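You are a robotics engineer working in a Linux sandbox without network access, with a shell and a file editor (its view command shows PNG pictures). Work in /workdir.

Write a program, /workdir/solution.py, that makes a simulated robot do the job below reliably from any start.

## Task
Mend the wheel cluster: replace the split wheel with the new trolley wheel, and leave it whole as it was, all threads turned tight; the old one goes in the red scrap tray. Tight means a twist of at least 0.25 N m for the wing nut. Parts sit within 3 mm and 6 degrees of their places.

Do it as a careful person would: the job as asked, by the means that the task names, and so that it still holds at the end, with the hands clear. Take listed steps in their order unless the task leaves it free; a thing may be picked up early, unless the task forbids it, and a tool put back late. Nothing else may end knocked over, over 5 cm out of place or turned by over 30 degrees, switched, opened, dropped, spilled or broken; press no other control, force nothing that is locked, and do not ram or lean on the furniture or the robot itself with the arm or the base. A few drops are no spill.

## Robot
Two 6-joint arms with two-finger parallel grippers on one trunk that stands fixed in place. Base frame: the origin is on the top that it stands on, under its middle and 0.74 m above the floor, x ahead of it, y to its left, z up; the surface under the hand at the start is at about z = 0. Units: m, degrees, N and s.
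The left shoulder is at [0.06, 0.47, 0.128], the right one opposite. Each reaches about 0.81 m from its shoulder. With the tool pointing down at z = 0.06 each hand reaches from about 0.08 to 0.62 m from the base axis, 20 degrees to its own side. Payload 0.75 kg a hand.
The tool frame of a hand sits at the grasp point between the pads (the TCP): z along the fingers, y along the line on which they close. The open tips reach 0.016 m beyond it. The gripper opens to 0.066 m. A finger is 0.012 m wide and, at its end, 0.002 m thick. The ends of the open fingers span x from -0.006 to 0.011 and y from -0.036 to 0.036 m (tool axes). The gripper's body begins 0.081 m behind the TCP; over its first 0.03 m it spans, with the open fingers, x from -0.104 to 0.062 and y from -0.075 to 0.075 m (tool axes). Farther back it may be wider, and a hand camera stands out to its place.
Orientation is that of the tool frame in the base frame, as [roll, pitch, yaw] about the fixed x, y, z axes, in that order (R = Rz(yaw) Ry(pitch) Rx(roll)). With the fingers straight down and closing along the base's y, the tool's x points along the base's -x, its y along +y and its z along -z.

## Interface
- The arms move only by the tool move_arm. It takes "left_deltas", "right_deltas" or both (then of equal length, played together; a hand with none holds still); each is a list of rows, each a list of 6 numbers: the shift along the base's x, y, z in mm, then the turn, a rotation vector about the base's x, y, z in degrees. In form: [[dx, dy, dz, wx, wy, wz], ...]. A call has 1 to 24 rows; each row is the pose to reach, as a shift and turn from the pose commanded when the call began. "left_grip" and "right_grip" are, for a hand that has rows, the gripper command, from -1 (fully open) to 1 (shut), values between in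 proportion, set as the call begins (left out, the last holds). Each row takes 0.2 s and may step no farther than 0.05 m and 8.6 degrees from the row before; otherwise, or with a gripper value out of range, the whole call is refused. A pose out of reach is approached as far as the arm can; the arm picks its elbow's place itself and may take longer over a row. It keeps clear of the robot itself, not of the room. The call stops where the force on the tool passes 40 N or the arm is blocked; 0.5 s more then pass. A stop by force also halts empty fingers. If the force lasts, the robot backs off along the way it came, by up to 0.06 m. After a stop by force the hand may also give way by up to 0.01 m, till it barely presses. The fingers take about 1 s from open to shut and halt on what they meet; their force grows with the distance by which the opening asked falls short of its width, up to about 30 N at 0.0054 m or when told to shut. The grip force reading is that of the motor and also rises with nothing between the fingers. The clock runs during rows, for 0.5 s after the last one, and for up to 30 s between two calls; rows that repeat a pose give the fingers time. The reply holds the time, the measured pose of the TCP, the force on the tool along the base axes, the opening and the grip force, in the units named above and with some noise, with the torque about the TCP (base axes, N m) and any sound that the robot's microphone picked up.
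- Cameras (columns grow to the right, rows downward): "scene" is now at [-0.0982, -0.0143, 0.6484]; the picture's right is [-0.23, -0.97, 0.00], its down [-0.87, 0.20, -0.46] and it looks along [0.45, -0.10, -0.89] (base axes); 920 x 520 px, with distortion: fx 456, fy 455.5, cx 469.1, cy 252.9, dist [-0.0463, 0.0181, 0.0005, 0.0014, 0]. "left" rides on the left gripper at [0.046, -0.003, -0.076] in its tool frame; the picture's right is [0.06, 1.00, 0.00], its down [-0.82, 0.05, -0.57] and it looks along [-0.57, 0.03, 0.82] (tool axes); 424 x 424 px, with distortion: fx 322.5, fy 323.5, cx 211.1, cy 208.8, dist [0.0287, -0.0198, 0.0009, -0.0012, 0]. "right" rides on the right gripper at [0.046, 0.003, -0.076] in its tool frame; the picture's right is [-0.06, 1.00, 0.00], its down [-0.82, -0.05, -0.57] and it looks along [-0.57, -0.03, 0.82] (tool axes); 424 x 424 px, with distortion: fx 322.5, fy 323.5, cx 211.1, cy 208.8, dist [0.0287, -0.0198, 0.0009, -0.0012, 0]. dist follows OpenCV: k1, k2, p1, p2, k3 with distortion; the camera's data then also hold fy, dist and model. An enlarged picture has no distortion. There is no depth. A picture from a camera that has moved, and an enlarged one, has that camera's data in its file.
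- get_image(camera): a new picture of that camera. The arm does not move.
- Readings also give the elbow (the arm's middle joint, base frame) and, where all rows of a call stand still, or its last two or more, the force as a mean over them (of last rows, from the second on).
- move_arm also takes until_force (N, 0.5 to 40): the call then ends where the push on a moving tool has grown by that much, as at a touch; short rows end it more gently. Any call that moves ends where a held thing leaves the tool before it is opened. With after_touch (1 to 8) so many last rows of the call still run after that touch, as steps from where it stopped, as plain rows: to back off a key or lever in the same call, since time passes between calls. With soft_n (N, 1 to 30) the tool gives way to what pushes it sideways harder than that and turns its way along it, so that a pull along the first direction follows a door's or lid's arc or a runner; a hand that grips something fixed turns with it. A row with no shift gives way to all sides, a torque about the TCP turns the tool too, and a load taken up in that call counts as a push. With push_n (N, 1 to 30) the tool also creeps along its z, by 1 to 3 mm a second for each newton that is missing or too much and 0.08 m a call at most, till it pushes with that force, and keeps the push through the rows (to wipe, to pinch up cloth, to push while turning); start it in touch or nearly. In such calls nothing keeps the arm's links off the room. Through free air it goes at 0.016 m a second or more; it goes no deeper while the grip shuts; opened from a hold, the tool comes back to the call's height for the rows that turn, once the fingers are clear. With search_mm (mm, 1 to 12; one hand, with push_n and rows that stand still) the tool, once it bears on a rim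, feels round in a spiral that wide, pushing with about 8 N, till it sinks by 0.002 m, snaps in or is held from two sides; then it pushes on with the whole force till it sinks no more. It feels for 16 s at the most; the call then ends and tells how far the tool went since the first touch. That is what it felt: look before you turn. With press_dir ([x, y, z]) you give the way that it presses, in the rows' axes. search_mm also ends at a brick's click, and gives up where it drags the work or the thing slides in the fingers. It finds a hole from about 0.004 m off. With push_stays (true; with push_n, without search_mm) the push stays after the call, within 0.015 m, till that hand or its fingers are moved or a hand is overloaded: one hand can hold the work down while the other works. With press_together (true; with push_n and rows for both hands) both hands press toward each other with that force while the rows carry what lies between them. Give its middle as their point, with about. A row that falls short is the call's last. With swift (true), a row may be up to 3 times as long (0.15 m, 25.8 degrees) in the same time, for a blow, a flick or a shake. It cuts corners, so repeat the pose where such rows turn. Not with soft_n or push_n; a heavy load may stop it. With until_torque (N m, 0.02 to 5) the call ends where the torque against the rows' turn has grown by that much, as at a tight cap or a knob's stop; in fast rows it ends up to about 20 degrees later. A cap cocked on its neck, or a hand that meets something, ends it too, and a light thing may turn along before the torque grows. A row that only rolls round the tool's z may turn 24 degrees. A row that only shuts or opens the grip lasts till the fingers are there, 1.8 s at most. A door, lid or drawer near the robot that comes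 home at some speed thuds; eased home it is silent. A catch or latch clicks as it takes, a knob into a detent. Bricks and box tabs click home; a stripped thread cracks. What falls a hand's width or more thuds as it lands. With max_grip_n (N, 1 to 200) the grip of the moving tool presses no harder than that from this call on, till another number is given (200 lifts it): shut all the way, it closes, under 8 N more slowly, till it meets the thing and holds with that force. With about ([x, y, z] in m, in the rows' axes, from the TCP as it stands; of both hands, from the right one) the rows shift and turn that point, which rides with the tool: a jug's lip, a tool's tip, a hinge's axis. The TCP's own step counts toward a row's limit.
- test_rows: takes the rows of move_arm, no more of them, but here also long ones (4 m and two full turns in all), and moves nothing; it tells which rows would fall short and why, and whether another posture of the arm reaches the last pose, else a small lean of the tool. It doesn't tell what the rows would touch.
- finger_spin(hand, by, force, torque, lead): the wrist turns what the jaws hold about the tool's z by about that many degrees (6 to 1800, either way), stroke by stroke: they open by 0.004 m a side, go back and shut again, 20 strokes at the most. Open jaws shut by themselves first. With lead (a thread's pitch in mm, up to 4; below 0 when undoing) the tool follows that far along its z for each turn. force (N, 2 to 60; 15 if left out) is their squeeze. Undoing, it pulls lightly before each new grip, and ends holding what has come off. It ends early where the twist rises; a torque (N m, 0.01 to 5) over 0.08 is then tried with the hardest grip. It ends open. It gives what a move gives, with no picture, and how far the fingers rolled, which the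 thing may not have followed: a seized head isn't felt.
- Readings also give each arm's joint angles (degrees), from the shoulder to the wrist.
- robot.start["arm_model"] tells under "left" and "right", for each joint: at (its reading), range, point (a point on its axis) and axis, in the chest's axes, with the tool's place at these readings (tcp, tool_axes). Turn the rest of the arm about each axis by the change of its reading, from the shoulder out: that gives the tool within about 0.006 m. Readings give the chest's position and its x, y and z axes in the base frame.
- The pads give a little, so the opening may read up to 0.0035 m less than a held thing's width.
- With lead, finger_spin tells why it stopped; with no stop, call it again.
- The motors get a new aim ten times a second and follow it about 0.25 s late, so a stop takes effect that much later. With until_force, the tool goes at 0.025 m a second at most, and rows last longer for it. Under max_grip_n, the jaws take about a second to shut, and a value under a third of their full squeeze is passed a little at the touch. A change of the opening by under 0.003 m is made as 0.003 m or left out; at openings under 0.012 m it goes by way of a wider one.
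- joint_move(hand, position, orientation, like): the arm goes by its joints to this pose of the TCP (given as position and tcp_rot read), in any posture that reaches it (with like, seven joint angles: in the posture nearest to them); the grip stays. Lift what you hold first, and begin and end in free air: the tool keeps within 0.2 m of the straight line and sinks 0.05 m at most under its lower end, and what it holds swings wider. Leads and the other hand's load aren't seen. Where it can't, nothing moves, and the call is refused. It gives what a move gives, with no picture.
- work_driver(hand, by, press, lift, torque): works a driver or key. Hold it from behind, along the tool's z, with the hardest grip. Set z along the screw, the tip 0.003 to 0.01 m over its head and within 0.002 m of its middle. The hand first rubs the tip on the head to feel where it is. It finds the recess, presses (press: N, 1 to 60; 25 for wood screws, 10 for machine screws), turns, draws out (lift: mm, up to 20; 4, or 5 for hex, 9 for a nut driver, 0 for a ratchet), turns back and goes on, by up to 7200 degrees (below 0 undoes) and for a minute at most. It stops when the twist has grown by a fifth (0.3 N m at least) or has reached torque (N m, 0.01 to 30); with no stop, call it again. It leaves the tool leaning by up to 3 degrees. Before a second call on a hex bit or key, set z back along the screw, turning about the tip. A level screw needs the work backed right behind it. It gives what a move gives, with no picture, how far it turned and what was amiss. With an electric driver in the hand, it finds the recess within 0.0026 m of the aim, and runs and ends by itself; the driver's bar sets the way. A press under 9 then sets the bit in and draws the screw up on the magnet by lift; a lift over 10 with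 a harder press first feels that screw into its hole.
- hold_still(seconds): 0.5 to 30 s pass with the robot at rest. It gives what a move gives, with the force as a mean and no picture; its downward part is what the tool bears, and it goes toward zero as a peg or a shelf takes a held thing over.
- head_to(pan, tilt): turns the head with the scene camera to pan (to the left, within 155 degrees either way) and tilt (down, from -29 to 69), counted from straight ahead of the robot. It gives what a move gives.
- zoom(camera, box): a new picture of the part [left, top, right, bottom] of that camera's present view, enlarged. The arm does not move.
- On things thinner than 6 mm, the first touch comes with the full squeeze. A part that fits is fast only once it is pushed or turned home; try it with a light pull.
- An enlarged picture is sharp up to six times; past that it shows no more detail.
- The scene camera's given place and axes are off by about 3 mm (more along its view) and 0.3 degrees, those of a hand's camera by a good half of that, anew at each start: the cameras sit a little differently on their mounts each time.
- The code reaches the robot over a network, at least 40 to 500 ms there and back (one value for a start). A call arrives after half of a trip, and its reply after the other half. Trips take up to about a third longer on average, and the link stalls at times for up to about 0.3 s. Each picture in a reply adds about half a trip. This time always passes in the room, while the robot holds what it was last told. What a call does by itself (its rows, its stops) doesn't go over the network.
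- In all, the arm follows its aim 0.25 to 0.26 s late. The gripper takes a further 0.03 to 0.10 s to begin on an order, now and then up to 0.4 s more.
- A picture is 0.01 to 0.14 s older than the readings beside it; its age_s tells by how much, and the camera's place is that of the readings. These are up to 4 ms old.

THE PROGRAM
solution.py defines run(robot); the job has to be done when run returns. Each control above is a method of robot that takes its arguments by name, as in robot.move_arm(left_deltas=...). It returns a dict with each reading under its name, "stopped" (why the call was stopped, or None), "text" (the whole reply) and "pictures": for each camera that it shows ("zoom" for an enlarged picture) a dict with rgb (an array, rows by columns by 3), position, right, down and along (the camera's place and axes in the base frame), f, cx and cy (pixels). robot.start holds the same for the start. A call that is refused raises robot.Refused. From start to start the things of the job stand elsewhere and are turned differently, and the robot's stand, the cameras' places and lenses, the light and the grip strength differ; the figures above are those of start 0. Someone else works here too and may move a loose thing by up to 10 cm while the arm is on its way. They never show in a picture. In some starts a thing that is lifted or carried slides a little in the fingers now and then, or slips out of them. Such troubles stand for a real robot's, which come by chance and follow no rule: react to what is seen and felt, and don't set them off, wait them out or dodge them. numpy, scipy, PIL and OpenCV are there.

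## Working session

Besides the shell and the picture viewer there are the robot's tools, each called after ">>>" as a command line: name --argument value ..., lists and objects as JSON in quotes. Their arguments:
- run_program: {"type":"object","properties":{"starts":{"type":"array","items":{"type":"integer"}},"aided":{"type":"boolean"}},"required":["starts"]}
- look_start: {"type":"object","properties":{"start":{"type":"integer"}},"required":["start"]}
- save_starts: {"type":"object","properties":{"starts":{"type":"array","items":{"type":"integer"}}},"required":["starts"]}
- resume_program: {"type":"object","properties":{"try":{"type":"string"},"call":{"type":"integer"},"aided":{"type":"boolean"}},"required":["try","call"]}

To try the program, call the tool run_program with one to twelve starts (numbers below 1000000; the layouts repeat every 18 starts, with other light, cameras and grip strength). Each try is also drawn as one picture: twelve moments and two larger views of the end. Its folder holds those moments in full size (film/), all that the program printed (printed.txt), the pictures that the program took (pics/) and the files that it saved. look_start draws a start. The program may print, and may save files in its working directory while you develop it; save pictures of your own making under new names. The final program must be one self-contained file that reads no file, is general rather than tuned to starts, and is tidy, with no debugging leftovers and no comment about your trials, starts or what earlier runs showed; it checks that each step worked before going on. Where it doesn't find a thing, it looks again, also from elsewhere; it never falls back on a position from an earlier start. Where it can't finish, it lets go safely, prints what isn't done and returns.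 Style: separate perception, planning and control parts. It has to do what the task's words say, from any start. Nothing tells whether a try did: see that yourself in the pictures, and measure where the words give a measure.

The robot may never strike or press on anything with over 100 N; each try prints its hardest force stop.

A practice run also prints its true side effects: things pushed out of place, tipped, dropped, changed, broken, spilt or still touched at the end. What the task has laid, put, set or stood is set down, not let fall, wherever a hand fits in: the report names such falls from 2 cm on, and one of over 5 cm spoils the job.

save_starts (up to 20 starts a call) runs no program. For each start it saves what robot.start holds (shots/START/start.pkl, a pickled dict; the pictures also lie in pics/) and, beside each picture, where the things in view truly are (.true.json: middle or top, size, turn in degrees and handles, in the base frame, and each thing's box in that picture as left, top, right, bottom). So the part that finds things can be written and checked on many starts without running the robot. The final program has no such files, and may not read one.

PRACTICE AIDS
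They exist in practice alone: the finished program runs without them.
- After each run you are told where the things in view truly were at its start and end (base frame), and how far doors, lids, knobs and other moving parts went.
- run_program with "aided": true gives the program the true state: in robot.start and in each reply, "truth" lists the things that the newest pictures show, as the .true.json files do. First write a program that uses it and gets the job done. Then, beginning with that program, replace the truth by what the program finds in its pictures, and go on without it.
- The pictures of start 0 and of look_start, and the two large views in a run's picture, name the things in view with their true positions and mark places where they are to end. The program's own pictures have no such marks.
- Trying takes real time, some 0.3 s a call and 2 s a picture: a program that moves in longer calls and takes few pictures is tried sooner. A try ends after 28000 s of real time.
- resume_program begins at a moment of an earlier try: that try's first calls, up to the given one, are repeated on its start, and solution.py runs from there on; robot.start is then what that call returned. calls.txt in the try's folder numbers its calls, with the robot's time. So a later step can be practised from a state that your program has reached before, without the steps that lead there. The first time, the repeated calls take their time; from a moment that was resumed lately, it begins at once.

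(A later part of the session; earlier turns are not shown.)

```bash
cd /workdir; cat src/g_job.py
```

```text
# ========================================================================= the job

class Eyes:
    """Takes the pictures that it needs, and keeps the world's poses up to date."""

    HEAD_POSES = ((0, 62), (30, 58), (-30, 58), (0, 45))
    SURE = 0.55                     # the share of a shape's edges that has to be seen

    def __init__(self, link, hands, world):
        self.link, self.hands, self.world = link, hands, world
        self.head_correction = np.eye(4)

    def overview(self, box=None):
        picture = self.link.picture("scene", box)
        picture.pose = self.head_correction @ picture.pose
        return picture

    def overviews(self):
        self.hands.rest()
        for pan, tilt in self.HEAD_POSES:
            self.link.call("head_to", pan=pan, tilt=tilt)
            yield self.overview()

    def enlarged(self, picture, point, radius):
        half = max(45, 2.6 * radius * picture.scale_at(point))
        size = np.array([picture.width, picture.height])
        middle = np.clip(picture.project(point), half, size - half)
        return self.overview([*(middle - half), *(middle + half)])

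    def search(self, picture, kind, near=None, fingers=()):
        """The best fit of a kind of thing at the patches of its colour, or None."""
        known, fits = [*fingers, *self.world.solids()], []
        relief = self.world.relief() if kind.grips else Relief([], self.world.clutter)
        points = [relief.meet(picture, patch, kind.middle) for patch in colour_patches(picture, kind, known)[:12]]
        points = [point for point in points if point is not None]
        if near is not None:
            points = [point for point in points if norm((point - near)[:2]) < 0.2] or points
        for point in points[:6]:
            close = picture if fingers or not kind.grips else self.enlarged(picture, point, kind.radius)
            view = self.world.view(close, None, point[2] - kind.middle + 0.01, fingers)
            fits.append(identify([view], kind, point, 0.012 + 0.3 * kind.radius))
            if fits[-1].support > 0.78:
                break
        return max((fit for fit in fits if fit.support > self.SURE and fit.count > 25), key=merit, default=None)

    def find_cluster(self):
        """Fix the world's frame by the cluster. Returns the stud of the split wheel."""
        for picture in self.overviews():
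            fit = self.search(picture, CLUSTER)
            if fit:
                cluster = level(*fit.pose[:2, 3], 0, heading(fit.pose))
                split_stud = darkest_wheel(picture, fit.pose)
                self.head_correction = cluster @ inv(fit.pose)
                self.world.set_cluster(cluster, split_stud)
                return split_stud
        raise Trouble("the cluster is not to be seen")

    def find(self, thing):
        """Look for a thing with the head's camera, and then with a hand's all round its last place."""
        near = None if thing.pose is None else thing.middle
        thing.lost, thing.fitted = True, False
        fits = (self.search(picture, thing.kind, near) for picture in self.overviews())
        fit = next(filter(None, itertools.chain(fits, self.search_by_hand(thing.kind, near))), None)
        if fit is None:
            raise Trouble(f"the {thing.name} is not to be seen")
        thing.seen_at(fit.pose)
        if near is not None and thing.kind.grips:
            self.examine(thing)
        elif lean(thing.pose) < 10:
            thing.pose = raised(upright(thing.pose), -thing.pose[2, 3])

    def tour(self, arm, point, height):
        """Take the hand from one viewpoint over a point to the next."""
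        for pose in viewpoints(arm, self.world, point, height):
            with suppress(NoWay):
                self.hands.travel(arm, pose)
                yield pose

    def search_by_hand(self, kind, near):
        for point in ([] if near is None else [near * [1, 1, 0]]) + [self.world.cluster[:3, 3]]:
            arm = self.nearest_arm(point)
            for _ in itertools.islice(self.tour(arm, point, 0.17), 6):
                yield self.search(arm.look(), kind, near, arm.fingers())

    def examine(self, thing):
        """Measure how a thing lies, from several sides."""
        arm = self.nearest_arm(thing.middle)
        views = [self.world.view(self.look(arm, thing), thing, thing.pose[2, 3] + 0.005, arm.fingers())
                 for _ in itertools.islice(self.tour(arm, thing.middle, 0.055 + thing.kind.radius), 3)]
        if views:
            fit = max(identify(views, thing.kind, thing.middle, 0.012),
                      locate(views, thing.kind.shape, [thing.pose], spread(8, 15), 0.012, 2, 12), key=merit)
            if fit.support < self.SURE:
                raise Lost("it does not look the same from near by")
            thing.seen_at(fit.pose)
            thing.fitted = self.world.on_stud(thing)

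    def map_clutter(self):
        self.world.clutter = clutter_heights(next(self.overviews()), self.world.solids())

    def nearest_arm(self, point):
        return self.calibrated(min(self.hands.arms, key=lambda arm: norm(point - arm.chain.shoulder)))

    def cluster_shape(self, without=None):
        return moved(self.world.solids(without), inv(self.world.cluster))

    def calibrated(self, arm):
        """The arm, once it has seen its fingers and, from three sides, the cluster."""
        calibration, cluster = arm.calibration, self.world.cluster
        if len(calibration.views) >= 3:
            return arm
        for _ in self.tour(arm, cluster[:3, 3] + [0, 0, 0.05], 0.105):
            picture = arm.look()
            if not calibration.finger_views:
                fit = locate([View(picture, [], [])], finger_shape(arm.opening), [arm.tool], spread(2, 0.3), 0.006)
                if fit.support > 0.4:
                    calibration.add_fingers(inv(picture.pose) @ fit.pose, fit.covariance)
                    picture.pose = arm.tool @ calibration.mount
            guesses = [cluster @ level(yaw=turn) for turn in (0, -6, 6)]
            fit = locate([View(picture, arm.fingers(), [])], self.cluster_shape(), guesses, spread(20, 5), 0.045, 4, 10)
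            if fit.support > self.SURE and fit.count > 120:
                calibration.add_view(arm.joints, inv(picture.pose) @ fit.pose, fit.covariance, cluster)
            if len(calibration.views) >= 3:
                return arm
        raise Trouble(f"the {arm.hand} hand's camera does not make out the cluster")

    def look(self, arm, subject):
        """A picture from a hand; over the board, the arm's pose is corrected by what it shows."""
        picture, cluster = arm.look(), self.world.cluster
        if self.world.over_board(subject.pose):
            before = arm.calibration.correction
            fit = refine([View(picture, arm.fingers(), [])], self.cluster_shape(), cluster,
                         before @ cluster, spread(1.5, 0.25))
            if fit.support > self.SURE and fit.count > 60:
                arm.calibration.correction = cluster @ inv(fit.pose) @ before
                picture.pose = arm.tool @ arm.calibration.mount
        return picture

    def track(self, arm, thing):
        """Measure a thing that should lie under the hand."""
        kind, level_now = thing.kind, lean(thing.pose) < 4
        view = self.world.view(self.look(arm, thing), thing, thing.pose[2, 3], arm.fingers())
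        turns = np.arange(-kind.period / 2, kind.period / 2, 15) if level_now and kind.period else [0]
        sigma = spread((1, 1, 2), (1, 1, 10)) if thing.fitted else spread((10, 10, 2.5), (2, 2, 10))
        fit = locate([view], kind.shape, [thing.pose @ level(yaw=turn) for turn in turns], sigma,
                     0.005 if thing.fitted else 0.02, 4)
        if fit.support < self.SURE or fit.count < 25:
            raise Lost("it is not where it was")
        if thing.fitted and abs(fit.pose[2, 3] - thing.pose[2, 3]) < 2 * MM:
            known = level(*thing.pose[:3, 3], heading(fit.pose))
            fit = refine([view], kind.shape, fit.pose, known, spread((1, 1, 0.05), (0.2, 0.2, 10)), 3)
        thing.seen_at(fit.pose)

    def confirm(self, arm, thing):
        """See that a thing under the hand is still in its place. Returns by how much it is off."""
        before = thing.pose
        try:
            self.track(arm, thing)
        except Lost:
            self.find(thing)
            raise Trouble(f"the {thing.name} had to be sought again") from None
        if apart(thing.pose, before)[0] > 0.015:
            raise Trouble(f"the {thing.name} has moved")
        return (thing.pose - before)[:3, 3]

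    def track_held(self, arm):
        """Measure how the held thing sits in the fingers."""
        self.hands.check_hold()
        thing, hold = self.hands.held[:2]
        picture = self.look(arm, thing)
        view = View(picture, arm.fingers(), self.world.solids(thing))
        guesses = [arm.tool @ pitched(angle) @ hold for angle in (0, -10, 10)]
        fit = locate([view], thing.kind.shape, guesses[:1], spread(3, 4), 0.006)
        if fit.support < 0.7:
            fit = max(fit, locate([view], thing.kind.shape, guesses, spread(5, 8), 0.012, 4, 12), key=merit)
        if fit.support > 0.45:
            self.hands.held = self.hands.held._replace(hold=inv(arm.tool) @ fit.pose)
        self.hands.check_hold()


class Job:
    TIGHT_TWIST = 0.5               # N m as read: twice what is asked, as the joints' friction is in it
    FIRM = (0, 3, 6)                # N beyond the usual, for a part that drags on its studs
    STROKES = 5                     # half turns between two looks at a nut

    def __init__(self, robot):
        self.world, link = World(), Link(robot)
        self.hands = Hands(link, self.world)
        self.eyes = Eyes(link, self.hands, self.world)
        self.nuts = [self.world.add(f"wing nut {index + 1}", NUT) for index in range(3)]
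        self.plate = self.world.add("star plate", PLATE)
        self.split_wheel = self.world.add("split wheel", SPLIT_WHEEL)
        self.new_wheel = self.world.add("new wheel", WHEEL)
        self.tray = self.world.add("scrap tray", TRAY)
        self.axle = None
        self.bad_grip = False       # the held thing would not go on

    def steps(self):
        """(what, the thing that it is about, an action that says whether it is done)"""
        return [
            ("find the parts", None, self.survey),
            *((f"take off {nut.name}", nut, partial(self.take_off, nut)) for nut in self.nuts),
            ("take off the star plate", self.plate, partial(self.lay_down, self.plate)),
            ("put the split wheel in the scrap tray", self.split_wheel, self.scrap),
            ("fit the new wheel", self.new_wheel, self.fit_wheel),
            ("put the star plate back", self.plate, self.fit_plate),
            *((f"tighten {nut.name}", nut, partial(self.fasten, index)) for index, nut in enumerate(self.nuts)),
        ]

    # ---- the steps

    def survey(self):
        self.hands.clear_view()
        split_stud = self.eyes.find_cluster()
        cluster = self.world.cluster
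        self.axle = cluster @ stud_frame(split_stud, WHEEL_SEAT)
        self.split_wheel.fit_at(self.axle)
        self.plate.fit_at(raised(cluster, PLATE_SEAT))
        for index, nut in enumerate(self.nuts):
            nut.fit_at(level(*(cluster @ stud_frame(index, NUT_SEAT))[:3, 3], heading(cluster)))
        self.eyes.find(self.tray)
        self.eyes.find(self.new_wheel)
        self.eyes.map_clutter()
        return True

    def take_off(self, nut):
        if not nut.fitted:
            return self.lay_down(nut)
        self.unscrew(nut)
        return False

    def lay_down(self, thing):
        if self.hands.held or not self.world.stands_free(thing):
            self.bring(thing, None)
        return self.world.stands_free(thing)

    def scrap(self):
        wheel, tray = self.split_wheel, self.tray
        if tray.lost:
            self.eyes.find(tray)
        if self.hands.held or not self.world.in_tray(wheel, tray):
            self.bring(wheel, Place(raised(tray.pose, TRAY_FLOOR), None), tray)
            self.eyes.find(tray)
        return self.world.in_tray(wheel, tray)

    def fit_wheel(self):
        self.bring(self.new_wheel, Place(self.axle, STUD_TOP))
        return self.new_wheel.fitted

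    def fit_plate(self):
        self.bring(self.plate, Place(raised(self.world.cluster, PLATE_SEAT), STUD_TOP))
        return self.plate.fitted

    def fasten(self, index):
        if self.nuts[index].fitted:
            return self.screw_down(self.nuts[index])
        self.bring(self.nuts[index], Place(self.world.cluster @ stud_frame(index, THREAD_TOP), STUD_TOP))
        return False

    # ---- carrying

    def bring(self, thing, place, holder=None):
        """Take a thing to a place, or else to the bare table, from where that is easier.

        holder: the loose thing that the place is in.
        """
        if not self.hands.held:
            self.pick(self.eyes.calibrated(self.arm_for(thing, place)), thing)
        arm = self.hands.out
        self.eyes.track_held(arm)
        if place is None or self.bad_grip or self.placing(place).pose is None:
            place, holder = self.spare_place(thing.middle if place is None else place.pose[:3, 3]), None
        goal = self.aim(arm, place)
        if holder:
            goal = frame(origin=self.eyes.confirm(arm, holder)) @ goal
        self.put(arm, place, goal)

    def spare_place(self, near):
        """A place on the bare table for the held thing: the nearest good one, or else the best.

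        The best patch for the star plate, which needs the most room, is kept for it.
        """
        arm, thing, kept = self.hands.out, self.hands.held.thing, []
        if thing is not self.plate and self.plate.fitted:
            kept = [(place.pose[:3, 3], PLATE.radius + 0.01)
                    for place in free_places(arm, self.world, self.plate, self.plate.middle)[:1]]
        places = free_places(arm, self.world, thing, near, kept)[:150:3]
        if not places:
            raise Trouble("there is no room on the table")
        return min(places, key=lambda place: max(self.placing(place).cost, 2))

    def arm_for(self, thing, place):
        def cost(arm):
            grasp = plan_grasp(arm, self.world, thing)
            total = grasp.cost + 0.3 * (arm is not self.hands.out)
            if place and grasp.pose is not None:
                hold = inv(grasp.pose) @ thing.pose
                total += min(30, plan_place(arm, self.world, thing, hold, grasp.grip, place).cost)
            return total + 3 * norm((thing.middle - arm.chain.shoulder)[:2])

        return min(self.hands.arms, key=cost)

    def placing(self, place):
        return plan_place(self.hands.out, self.world, *self.hands.held[:3], place)

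    def reach(self, arm, thing, planner):
        """Hover over a thing, measure it, and take the open fingers down round it."""
        plan = planner()
        for _ in range(4):
            if plan.pose is None:
                break
            try:
                self.hands.travel(arm, plan.pose, plan.grip.opening)
                self.eyes.track(arm, thing)
                before, plan = plan, planner()
                if plan.grip == before.grip and np.less(apart(plan.pose, before.pose), (0.006, 12)).all():
                    arm.settle(raised(plan.pose, min(0.025, arm.tool[2, 3] - plan.pose[2, 3])), MM)
                    arm.settle(plan.pose)
                    return plan
            except Trouble as trouble:
                if not isinstance(trouble, Lost):
                    arm.failures.append(plan.pose)
                raise
        raise Lost("the hand finds no way to grip it")

    def pick(self, arm, thing):
        grip = self.reach(arm, thing, partial(plan_grasp, arm, self.world, thing)).grip
        self.hands.shut(grip)
        if not self.lift(arm, thing, grip):
            self.hands.let_go(grip)
            raise Trouble("it does not come off")

    def lift(self, arm, thing, grip):
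        """Raise what the fingers have shut on, with only a light pull. Returns whether it came."""
        start, hold = arm.tool, inv(arm.tool) @ thing.pose
        hold[1, 3] -= carry(hold, [0, 0, grip.height])[1]
        self.hands.held, self.bad_grip = Held(thing, hold, grip, arm.opening), False
        height = STUD_TOP + 0.005 - thing.pose[2, 3] if thing.fitted else 0
        if arm.slide(raised(start, max(height, 0.012)), (0,) if thing.kind is NUT and thing.fitted else self.FIRM):
            thing.fitted = False
            self.hands.check_hold()
            return True
        arm.move(start, 0.003, free=False)
        self.hands.held = None
        return False

    def put(self, arm, place, goal):
        thing, _, grip, _ = self.hands.held
        if place.entry:
            self.thread_on(arm, place, goal)
        elif not arm.slide(goal):
            self.world.taken.append((place.pose[:3, 3], thing.kind.radius))
            raise Trouble("something lies in its way")
        self.hands.check_hold()
        self.hands.let_go(grip)
        self.eyes.track(arm, thing)
        if place.entry and norm((thing.pose - place.pose)[:3, 3]) < 2.5 * MM and lean(thing.pose) < 6:
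            thing.fit_at(level(*place.pose[:3, 3], heading(thing.pose)))

    def thread_on(self, arm, place, goal):
        """Lower the held thing over its studs; where it catches, again from a little aside."""
        over = place.entry + 0.004 - place.pose[2, 3]
        for shift in np.array([(0, 0), (1, 0), (-0.5, 0.9), (-0.5, -0.9)]) * MM:
            arm.settle(raised(goal, over), MM)
            goal = level(*shift) @ self.aim(arm, place, goal)
            arm.settle(raised(goal, over), 0.35 * MM)
            if arm.slide(goal, self.FIRM, 1.8 * MM):
                return
            arm.slide(raised(goal, over), self.FIRM)
        self.bad_grip = True
        raise Trouble("it does not go on")

    def aim(self, arm, place, goal=None):
        """The tool's goal for a place, as planned from a look over it."""
        for _ in range(3):
            if goal is None:
                goal = self.placing(place).pose
                if goal is None:
                    break
                self.hands.travel(arm, goal)
            self.eyes.track_held(arm)
            before, goal = goal, self.placing(place).pose
            if goal is not None and np.less(apart(goal, before), (0.008, 8)).all():
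                return goal
            goal = None
        raise Trouble("the hand finds no way to set it down")

    # ---- turning

    def strokes(self, nut, sense):
        """Grip a nut's wings again and again; yields the arm and the last joint's end of the sweep.

        The caller turns the nut each time; sense is 1 to undo it and -1 to do it up. The strokes
        end where the open fingertips would have to swing back close over the plate.
        """
        arm = self.eyes.nearest_arm(nut.middle)
        middle = sweep_middle(arm, self.world, nut)
        self.reach(arm, nut, partial(plan_turning_grip, nut, middle, sense))
        end = arm.joints[5] + 90 * sense - wrap(heading(arm.tool) - middle)
        for stroke in range(self.STROKES):
            if stroke and arm.tool[2, 3] - FINGER_REACH < NUT_SEAT + 3.2 * MM:
                return
            if stroke:
                arm.roll(arm.joints[5] - 180 * sense, wait=4, opening=WING_TIPS.opening)
            self.hands.shut(WING_TIPS)
            yield arm, end

    def turn(self, arm, nut, angle, **options):
        """Turn a gripped nut till the last joint is at an angle. Returns whether that was cut short."""
        start, height = arm.joints[5], nut.pose[2, 3]
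        rise = np.clip(height + THREAD_PITCH * (angle - start) / 360, NUT_SEAT, max(height, THREAD_TOP)) - height
        stopped = arm.roll(angle + np.sign(angle - start), rise, **options)
        turned = arm.joints[5] - start
        nut.pose = nut.pose @ level(z=rise * min(1, abs(turned) / max(abs(angle - start), 1)), yaw=turned)
        if arm.opening < WING_TIPS.width - 4 * MM:
            raise Trouble("the fingers slipped off its wings")
        return bool(stopped)

    def unscrew(self, nut):
        """Some strokes on a nut. Once it may be free, each of them ends with a light pull."""
        for arm, end in self.strokes(nut, 1):
            if self.turn(arm, nut, end):
                raise Trouble("it does not turn")
            if nut.pose[2, 3] > THREAD_TOP - 1.3 * THREAD_PITCH and self.lift(arm, nut, WING_TIPS):
                return
        self.hands.let_go(WING_TIPS)

    def screw_down(self, nut):
        """Some strokes on a nut. Returns whether it is tight and seen to sit on the plate."""
        for arm, end in self.strokes(nut, -1):
            height = nut.pose[2, 3]
            if height > THREAD_TOP - 1.5 * THREAD_PITCH:
                lower = min(height + TURNING_HEIGHT - 1.5 * MM - arm.tool[2, 3], 0)
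                arm.move(raised(arm.tool, lower), press=1.0, free=False)
            near_seat = height < NUT_SEAT + THREAD_PITCH or nut.twist > 0.25
            if (near_seat or self.turn(arm, nut, end, until_torque=0.2)) and not self.tighten(arm, nut, end):
                break
            if nut.twist >= self.TIGHT_TWIST:
                break
        self.hands.let_go(WING_TIPS)
        if nut.twist < self.TIGHT_TWIST:
            return False
        self.eyes.track(arm, nut)
        if nut.pose[2, 3] > NUT_SEAT + 2 * MM:
            nut.twist = 0.0
            self.unscrew(nut)
            raise Trouble("it went tight above the plate")
        return True

    def tighten(self, arm, nut, end):
        """Turn on in steps that get smaller as the twist grows. Returns whether the grip held."""
        width, twist = arm.opening, min(nut.twist, self.TIGHT_TWIST - 0.1)
        nut.twist = twist
        while nut.twist < self.TIGHT_TWIST and arm.joints[5] > end + 2:
            step = np.clip((self.TIGHT_TWIST - max(twist, nut.twist)) / 0.03, 3, 15)
            self.turn(arm, nut, max(arm.joints[5] - step, end))
            if arm.opening < width - 1.7 * MM:
                return False
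            twist, nut.twist = arm.twist, (twist + arm.twist) / 2
        return True

    # ---- keeping on

    def persist(self, thing, action):
        """Repeat an action until it is done, and see to what goes wrong on the way."""
        setbacks = 0
        for _ in range(24):
            try:
                if thing and thing.lost:
                    self.eyes.find(thing)
                if action():
                    return
            except Trouble as trouble:
                setbacks += 1
                if thing is None or setbacks > 8:
                    raise
                print(f"  {thing.name}: {trouble}")
                self.steady(thing, trouble)
        raise Trouble("it does not get any further")

    def steady(self, thing, trouble):
        """After a setback: find out what the hand still holds, and open it if that is nothing."""
        if self.hands.held:
            try:
                return self.hands.check_hold()
            except Lost as loss:
                trouble = loss
        thing.lost |= isinstance(trouble, Lost)
        if self.hands.out and self.hands.out.opening < WING_TIPS.opening - 0.008:
            self.hands.out.grip(WING_TIPS.opening)

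    def finish(self):
        """Set down what is still held, and take the hands away."""
        if self.hands.held:
            self.persist(self.hands.held.thing, lambda: not self.hands.held or self.lay_down(self.hands.held.thing))
        self.hands.rest()


def run(robot):
    job = Job(robot)
    steps = job.steps()
    try:
        while steps:
            job.persist(*steps[0][1:])
            print(f"Done: {steps.pop(0)[0]}.")
    except Trouble as trouble:
        print(f"Stopped: {trouble}. Not done: {'; '.join(step[0] for step in steps)}.")
    try:
        job.finish()
    except Trouble as trouble:
        print(f"The hands are not clear: {trouble}.")
```

```bash
cd /workdir; cat src/a_geometry.py src/b_parts.py src/c_world.py
```

```text
"""Mend the wheel cluster: exchange the split wheel for the new one.

The wing nuts and the star plate are taken off and laid on the table, the split wheel goes to
the scrap tray, the new wheel goes on its axle, and plate and nuts are put back and tightened.

Parts of this file:
  geometry     rigid frames
  part models  the shapes of the parts, as stacks of convex solids, and how to hold them
  perception   fits those shapes to the edges in pictures; keeps track of what lies where
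  arm model    kinematics, and the calibration of true against read poses
  planning     grips, places, viewpoints and routes that are in reach and clear
  control      friction-compensated motion of one arm
  the job      the steps, each with its check

Lengths are in metres and angles in degrees, unless a name says otherwise.
"""
import itertools
from collections import namedtuple
from contextlib import suppress
from functools import lru_cache, partial

import cv2
import numpy as np
from scipy.optimize import least_squares
from scipy.spatial.transform import Rotation

MM = 1e-3
inv = np.linalg.inv
norm = np.linalg.norm


class Trouble(Exception):
    """A step could not be done."""


class Lost(Trouble):
    """A thing is not where it was thought to be."""


class NoWay(Trouble):
    """No route leads to a pose."""


# ======================================================================== geometry

def frame(rotation=None, origin=(0, 0, 0)):
    pose = np.eye(4)
    if rotation is not None:
        pose[:3, :3] = rotation
    pose[:3, 3] = origin
    return pose


def level(x=0.0, y=0.0, z=0.0, yaw=0.0):
    """An upright frame."""
    c, s = np.cos(np.radians(yaw)), np.sin(np.radians(yaw))
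    return frame([[c, -s, 0], [s, c, 0], [0, 0, 1]], (x, y, z))


def rotation_by(vector):
    """The rotation matrix of a rotation vector in radians."""
    return cv2.Rodrigues(np.asarray(vector, float))[0]


def pitched(angle):
    return frame(rotation_by([0, np.radians(angle), 0]))


def nudge(step):
    """The frame of a 6-vector: a shift and a rotation vector in radians."""
    return frame(rotation_by(step[3:]), step[:3])


def gap(goal, pose):
    """The shift and the rotation vector (radians) from pose to goal, in their parent's axes."""
    turn = Rotation.from_matrix(goal[:3, :3] @ pose[:3, :3].T).as_rotvec()
    return np.r_[goal[:3, 3] - pose[:3, 3], turn]


def apart(pose, other):
    """The distance and the angle between two frames."""
    step = gap(pose, other)
    return norm(step[:3]), np.degrees(norm(step[3:]))


def between(start, end, share):
    step = gap(end, start) * share
    return frame(rotation_by(step[3:]) @ start[:3, :3], start[:3, 3] + step[:3])


def carry(pose, points):
    return np.asarray(points) @ pose[:3, :3].T + pose[:3, 3]


def raised(pose, height):
    return level(z=height) @ pose


def bearing(vector):
    return np.degrees(np.arctan2(vector[1], vector[0]))


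def heading(pose):
    return bearing(pose[:, 0])


def lean(pose):
    """The angle between a frame's z and the vertical."""
    return np.degrees(np.arccos(np.clip(pose[2, 2], -1, 1)))


def upright(pose):
    """The frame, set upright by the shortest turn."""
    axis = np.cross(pose[:3, 2], [0, 0, 1])
    turn = axis / max(norm(axis), 1e-9) * np.radians(lean(pose))
    return frame(rotation_by(turn) @ pose[:3, :3], pose[:3, 3])


def wrap(angle, period=360.0):
    return (angle + period / 2) % period - period / 2


def spread(shift_mm, turn_deg):
    """Standard deviations of a pose as a 6-vector, from one or three numbers of each kind."""
    return np.r_[np.ones(3) * shift_mm * MM, np.radians(np.ones(3) * turn_deg)]


def pointing_down(place, yaw):
    """A tool pose with the fingers down and the hand's camera on the side that yaw names."""
    return level(*place, yaw) @ np.diag([1.0, -1.0, -1.0, 1.0])


# ===================================================================== part models
# A shape is a list of convex solids, those that hide others first. A solid's tone is how it
# should look (warmth, lightness); only solids marked as traced have edges that are fitted.

Solid = namedtuple("Solid", "points tone traced")

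TONES = {
    "table": (0.0, 0.0), "wood": (0.20, -0.08), "blue": (-0.32, -0.16), "brass": (0.36, -0.12),
    "steel": (0.0, -0.02), "tyre": (-0.04, -0.10), "orange": (0.48, -0.12),
    "worn tyre": (0.02, -0.26), "worn hub": (0.22, -0.26), "black": (0.0, -0.36),
    "bore": (0.22, -0.40), "red": (0.36, -0.18),
}

STUD_CIRCLE, STUD_BEARINGS = 0.060, (180.0, 60.0, -60.0)
WHEEL_SEAT, PLATE_SEAT, NUT_SEAT, THREAD_TOP, STUD_TOP = 0.033, 0.062, 0.065, 0.073, 0.076
THREAD_PITCH = 1.25 * MM
TRAY_INSIDE, TRAY_FLOOR, TRAY_RIM = 0.060, 0.004, 0.030
FINGER_REACH, FULL_OPENING = 0.0165, 0.066


def solid(points_mm, tone, traced=True):
    return Solid(np.asarray(points_mm, float) * MM, TONES[tone], traced)


def lathe(profile_mm, tone, traced=True, at=(0, 0)):
    """A solid of revolution from (radius, height) pairs."""
    angles = np.linspace(0, 2 * np.pi, 48, endpoint=False)
    return solid([(at[0] + r * np.cos(a), at[1] + r * np.sin(a), z)
                  for r, z in profile_mm for a in angles], tone, traced)


def moved(shape, pose):
    return [part._replace(points=carry(pose, part.points)) for part in shape]


def backdrop(shape):
    """The shape as something that only hides or lies behind what is fitted."""
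    return [part._replace(traced=False) for part in shape]


def corners(shape):
    return np.vstack([part.points for part in shape])


def stud_frame(index, z=0.0):
    """The frame of a stud in the cluster's frame, with x pointing outward."""
    return level(yaw=STUD_BEARINGS[index]) @ level(x=STUD_CIRCLE, z=z)


def nut_shape():
    """The wing nut; the origin is under its hub and the wings lie along y."""
    wing = [(7.5, 3.4), (12.9, 4.8), (18.4, 12.8), (18.7, 15), (18.2, 17.3), (16.8, 19.3),
            (14.6, 20.3), (12.3, 20.1), (10.2, 19), (6.5, 11)]
    wings = [solid([(x, side * r, z) for r, z in wing for x in (-1.5, 1.5)], "brass") for side in (1, -1)]
    return wings + [lathe([(7.85, 0), (7.85, 11.2)], "brass")]


def star_shape():
    """The sheet of the star plate and of the carrier; its arms lie at STUD_BEARINGS."""
    edge = [(8, 19.8), (66, 12.9), (70, 11.6), (73, 9.2), (75, 5.8), (75.7, 2.5)]
    arm = solid([(x, side * y, z) for x, y in edge for side in (1, -1) for z in (0, 3)], "blue")
    arms = [moved([arm], level(yaw=angle))[0] for angle in STUD_BEARINGS]
    return [lathe([(26, 0), (26, 3)], "blue", False)] + arms


def plate_shape():
    """The star plate; the origin is under its knob."""
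    return [lathe([(13, 3), (13, 19.5), (11.5, 21)], "black")] + star_shape()


def wheel_shape(split=False):
    """A wheel; the origin is under its bore."""
    hub, tyre = ("worn hub", "worn tyre") if split else ("orange", "tyre")
    profile = [(25, 1.5), (28.6, 3.6), (30, 7), (30, 21), (28.6, 24.4), (25, 26.5)]
    return [lathe([(6.0, 27.2)], "bore"), lathe([(10.5, 28)], hub, False),
            lathe([(20, 26.4)], hub), lathe(profile, tyre), lathe([(10.5, 0)], hub, False)]


def stand_layers(wheels):
    """What stays of the cluster, with good wheels on the given studs, as (height, shape) pairs.

    The cluster's origin is on the table under the carrier's middle.
    """
    ticks = np.linspace(-1, 1, 9)
    rim = [(s, t) for s in (1, -1) for t in ticks] + [(t, s) for s in (1, -1) for t in ticks]
    board = solid([(90 * x, 100 * y, z) for x, y in rim for z in (1, 12)], "wood")
    screws = [lathe([(3.4, 14.8)], "steel", at=(78 * s, 88 * t)) for s in (1, -1) for t in (1, -1)]
    stud = lathe([(4, 65), (4, 73), (3, 76)], "steel")
    axle = lathe([(5, 32), (5, 62)], "steel", False)
    layers = [(-0.01, screws + [board]), (0.029, backdrop(moved(star_shape(), level(z=0.029)))),
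              (0.035, [lathe([(10.5, 32), (10.5, 62)], "steel", False)])]
    for index in range(3):
        layers += [(0.063, moved([stud], stud_frame(index))), (0.030, moved([axle], stud_frame(index)))]
    return layers + [(WHEEL_SEAT, moved(wheel_shape(), stud_frame(index, WHEEL_SEAT))) for index in wheels]


def stacked(layers):
    """One shape from (height, shape) pairs, as seen from above."""
    return [part for _, shape in sorted(layers, key=lambda layer: -layer[0]) for part in shape]


def tray_shape():
    wall = solid([(x, y, z) for x in (60, 64) for y in (-54, 54) for z in (0, 30)], "red")
    shape = [solid([(x, y, z) for x in (-60, 60) for y in (-60, 60) for z in (0, 4)], "red", False)]
    for angle in range(0, 360, 90):
        shape += moved([wall, lathe([(9, 0), (9, 30)], "red", False, at=(54, 54))], level(yaw=angle))
    return shape


def finger_shape(opening):
    """Both fingers in the tool's frame, as the hand's camera sees them."""
    half, tip = opening / 2 / MM, FINGER_REACH / MM
    shape = []
    for side in (1, -1):
        blade = [(x, side * (half + out), tip - back) for back in (0, 62)
                 for x in (8.8 + 0.25 * back, -1.4 - 0.169 * back) for out in (0, 1 + 0.24 * back)]
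        knuckle = [(x, side * (half + out), z) for x in (-12, 28) for out in (1, 40) for z in (-50, -62)]
        shape += [solid(knuckle, "black", False), solid(blade, "black")]
    return shape


@lru_cache
def hand_points(opening):
    """Points on the fingertips, the fingers and the body of a hand, in the tool's frame."""
    half, tip = opening / 2 / MM, FINGER_REACH / MM

    def section(back):
        return [(x, side * (half + out), tip - back) for side in (1, -1)
                for x in np.linspace(-2 - 0.18 * back, 9 + 0.25 * back, 4)
                for out in np.linspace(0, 2 + 0.25 * back, 3)]

    fingers = [point for back in range(12, 63, 8) for point in section(back)]
    fingers += [(x, side * (half + out), -50) for x in (-12, 8, 28) for out in (0, 13, 26, 40) for side in (1, -1)]
    rail = itertools.product((-30, -12, 7, 26), np.linspace(-76, 76, 9), (-66, -111))
    bracket = [(x, y, z) for y in (-26, 0, 26) for x, z in
               ((-48, -100), (-66, -102), (-84, -96), (-102, -87), (-114, -112), (-85, -130))]
    camera = itertools.product((42, 63), (-14, 14), (-66, -92))
    wrist = itertools.product((-35, 0, 35), (-35, 0, 35), (-140, -190))
    body = [*rail, *bracket, *camera, *wrist]
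    return [np.array(points) * MM for points in (section(0) + section(5), fingers, body)]


# A grip closes along the part's x (0), y (1) or any diameter (None), at a height over the part's
# origin, and with that point at `pad` in the tool's frame.
Grip = namedtuple("Grip", "axis height pad width opening cost")

# colour: bounds of log(red/green), log(green/blue) and log brightness, against the table's.
# period: the turn about z that leaves the part alike (0: any). leans: how it may come to lie.
Kind = namedtuple("Kind", "shape radius middle colour period leans grips")

BLUE = ((-2, -2, -3), (-0.18, -0.3, 1))
WING_TIPS = Grip(1, 0.015, (0.002, 0, 0.005), 0.0355, 0.050, 0.0)
TYRE = Grip(None, 0.014, (0.003, 0, 0.008), 0.059, FULL_OPENING, 0.0)

NUT = Kind(nut_shape(), 0.019, 0.008, ((-0.02, 0.36, -2), (0.38, 2, 1)), 180, (0, 45, 90, 126),
           (WING_TIPS, Grip(0, 0.006, (0.003, 0, 0.0125), 0.015, 0.030, 3.0)))
PLATE = Kind(plate_shape(), 0.076, 0.003, BLUE, 120, (0, 18),
             (Grip(None, 0.013, (0.003, 0, 0.010), 0.025, 0.045, 0.0),))
WHEEL = Kind(wheel_shape(), 0.030, 0.020, ((0.35, 0.28, -1.5), (2, 2, 1)), 0, (0, 25, 55, 90), (TYRE,))
SPLIT_WHEEL = WHEEL._replace(shape=wheel_shape(split=True), colour=((0, -0.03, -3), (0.35, 0.3, -0.85)))
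TRAY = Kind(tray_shape(), 0.090, 0.015, ((0.55, -0.2, -3), (3, 0.22, 1)), 90, (0,), ())
CLUSTER = Kind(stacked(stand_layers(range(3)) + [(PLATE_SEAT, moved(plate_shape(), level(z=PLATE_SEAT)))]),
               0.135, 0.062, BLUE, 360, (0,), ())


class Relief:
    """A map of how high things stand over the table, also grown by several margins."""

    CELL, CORNER, SIZE = 2 * MM, np.array([-0.2, -0.66]), (440, 660)
    MARGINS = np.array([0, 2, 4, 6, 10, 14]) * MM
    POLE = [lathe([(52, 62)], "black"), lathe([(35, 1000)], "black")]

    def __init__(self, solids, clutter):
        heights = np.zeros(self.SIZE, np.float32)
        for part in sorted(solids + self.POLE, key=lambda part: part.points[:, 2].max()):
            cells = np.round((part.points[:, :2] - self.CORNER)[:, ::-1] / self.CELL * 16).astype(np.int32)
            cv2.fillConvexPoly(heights, cv2.convexHull(cells), float(part.points[:, 2].max()), shift=4)
        self.heights = np.maximum(heights, clutter)
        self.grown = np.dstack([cv2.dilate(self.heights, disc(margin / self.CELL)) + margin
                                for margin in self.MARGINS])

    @classmethod
    def cell_points(cls):
        cells = np.stack(np.indices(cls.SIZE), -1) * cls.CELL + cls.CORNER
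        return np.dstack([cells, np.zeros(cls.SIZE)])

    def under(self, points):
        """The heights under the points, one for each margin."""
        cells = np.round((points[..., :2] - self.CORNER) / self.CELL).astype(int)
        return self.grown[tuple(np.clip(cells, 0, np.subtract(self.SIZE, 1)).T)]

    def intrusions(self, points):
        """How many of the points lie within each margin round the things."""
        return (points[:, 2:] < self.under(points)).sum(0)

    def room(self, points):
        """The widest margin that all points keep; negative if one lies within something."""
        kept = (self.intrusions(points) == 0).sum()
        return self.MARGINS[kept - 1] if kept else -1.0

    def meet(self, picture, pixel, height):
        """Where a pixel's ray comes down to that height over what stands there, if in reach."""
        points = picture.pose[:3, 3] + np.arange(0.05, 1.2, 0.002)[:, None] * picture.ray(pixel)
        points = points[points[:, 2] < 0.1]
        floors = self.under(points)[:, 0]
        for point, floor in zip(points, floors):
            if point[2] <= floor + height:
                return point if floor < 0.09 and -0.1 < point[0] < 0.62 and abs(point[1]) < 0.6 else None
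        return None


def clutter_heights(picture, known):
    """Whatever is neither bare table nor known, as a steep bank from its near edge on."""
    colours = cv2.GaussianBlur(picture.colours(known), (0, 0), 0.8)
    lightness = colours[..., 2]
    marked = ((norm(colours[..., :2], axis=2) > 0.2) | (lightness < -0.8)
              | (lightness - cv2.blur(lightness, (15, 15)) < -0.09))
    marked &= cv2.dilate((draw(picture, known)[0] >= 0).astype(np.uint8), disc(9)) == 0
    cells = Relief.cell_points()
    spots = picture.project(cells)
    mask = (sample(marked.astype(np.uint8), spots) > 0) | ~picture.holds(spots, 0)
    mask &= (cells[..., 0] > 0.085) | (np.abs(cells[..., 1]) > 0.085)
    _, groups, stats, _ = cv2.connectedComponentsWithStats(cv2.dilate(mask.astype(np.uint8), disc(8)))
    mask &= stats[groups, cv2.CC_STAT_AREA] > 2000
    mask = cv2.erode(cv2.dilate(mask.astype(np.uint8), disc(35)), disc(30))
    depth = np.maximum(cv2.distanceTransform(mask, cv2.DIST_L2, 5),
                       mask * np.cumsum(mask * (cells[..., 0] > 0.25), axis=0))
    return np.minimum(2.6 * Relief.CELL * depth, 0.25).astype(np.float32)


class Thing:
    """A part that can be moved."""

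    def __init__(self, name, kind):
        self.name, self.kind, self.pose = name, kind, None
        self.lost = True            # its pose is at most where it was last
        self.fitted = False         # it sits on the cluster
        self.twist = 0.0            # how tight a nut is

    def fit_at(self, pose):
        self.pose, self.lost, self.fitted = pose, False, True

    def seen_at(self, pose):
        """Take a fitted pose: of those that look alike, the one that is turned least from the last."""
        period = self.kind.period
        if self.pose is not None and period:
            alike = [pose @ level(yaw=turn) for turn in range(0, 360, period)]
            pose = min(alike, key=lambda other: apart(other, self.pose)[1])
        self.pose, self.lost = upright(pose) if lean(pose) < 4 else pose, False

    @property
    def solids(self):
        return moved(self.kind.shape, self.pose)

    @property
    def middle(self):
        return carry(self.pose, [0, 0, self.kind.middle])


class World:
    """What lies where. The cluster, as first seen, fixes the frame of all poses."""

    def __init__(self):
        self.cluster, self.stand, self.things = np.eye(4), [], []
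        self.clutter = np.zeros(Relief.SIZE, np.float32)
        self.taken = []             # spots of the table where a thing could not be set down
        self.reliefs = {}

    def set_cluster(self, pose, split_stud):
        self.cluster = pose
        good = [index for index in range(3) if index != split_stud]
        self.stand = [(height, moved(shape, pose)) for height, shape in stand_layers(good)]

    def add(self, name, kind):
        self.things.append(Thing(name, kind))
        return self.things[-1]

    def present(self, without):
        return [thing for thing in self.things if thing is not without and not thing.lost]

    def layers(self, without=None):
        """All that is known; only what belongs to the cluster and can't turn on it is traced."""
        return self.stand + [
            (thing.pose[2, 3], thing.solids if thing.fitted and thing.kind is not NUT else backdrop(thing.solids))
            for thing in self.present(without)]

    def solids(self, without=None):
        return stacked(self.layers(without))

    def view(self, picture, thing, height, fingers=()):
        """A picture of a thing whose origin is at that height, with what hides and what backs it."""
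        layers = self.layers(thing)
        front = stacked([layer for layer in layers if layer[0] > height + 0.005])
        return View(picture, [*fingers, *front], stacked([layer for layer in layers if layer[0] <= height + 0.005]))

    def relief(self, without=None):
        key = (len(self.stand), id(self.clutter), *(thing.pose.tobytes() for thing in self.present(without)))
        if key not in self.reliefs:
            self.reliefs = dict(list(self.reliefs.items())[-2:])
            self.reliefs[key] = Relief(self.solids(without), self.clutter)
        return self.reliefs[key]

    def over_board(self, pose):
        return bool(self.stand) and norm((pose - self.cluster)[:2, 3]) < 0.1

    def on_stud(self, thing):
        """Whether a thing is threaded on the studs, or on one of them."""
        local = inv(self.cluster) @ thing.pose
        seats = [np.eye(4)] if thing.kind is PLATE else [stud_frame(index) for index in range(3)]
        return (any(norm((local - seat)[:2, 3]) < 2.5 * MM for seat in seats)
                and WHEEL_SEAT - 0.005 < local[2, 3] < STUD_TOP - MM and lean(local) < 8)

    @staticmethod
    def in_tray(thing, tray):
        local = inv(tray.pose) @ thing.pose
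        return np.abs(local[:2, 3]).max() < TRAY_INSIDE - 0.02 and min(lean(local), 180 - lean(local)) < 10

    def stands_free(self, thing):
        """Whether a thing stands upright on the table, clear of all else."""
        rim = carry(thing.pose, [level(yaw=yaw)[:3, 0] * thing.kind.radius for yaw in range(0, 360, 20)])
        return (lean(thing.pose) < 6 and thing.pose[2, 3] < 0.006
                and self.relief(thing).under(rim)[:, -1].max() < Relief.MARGINS[-1] + MM)
```

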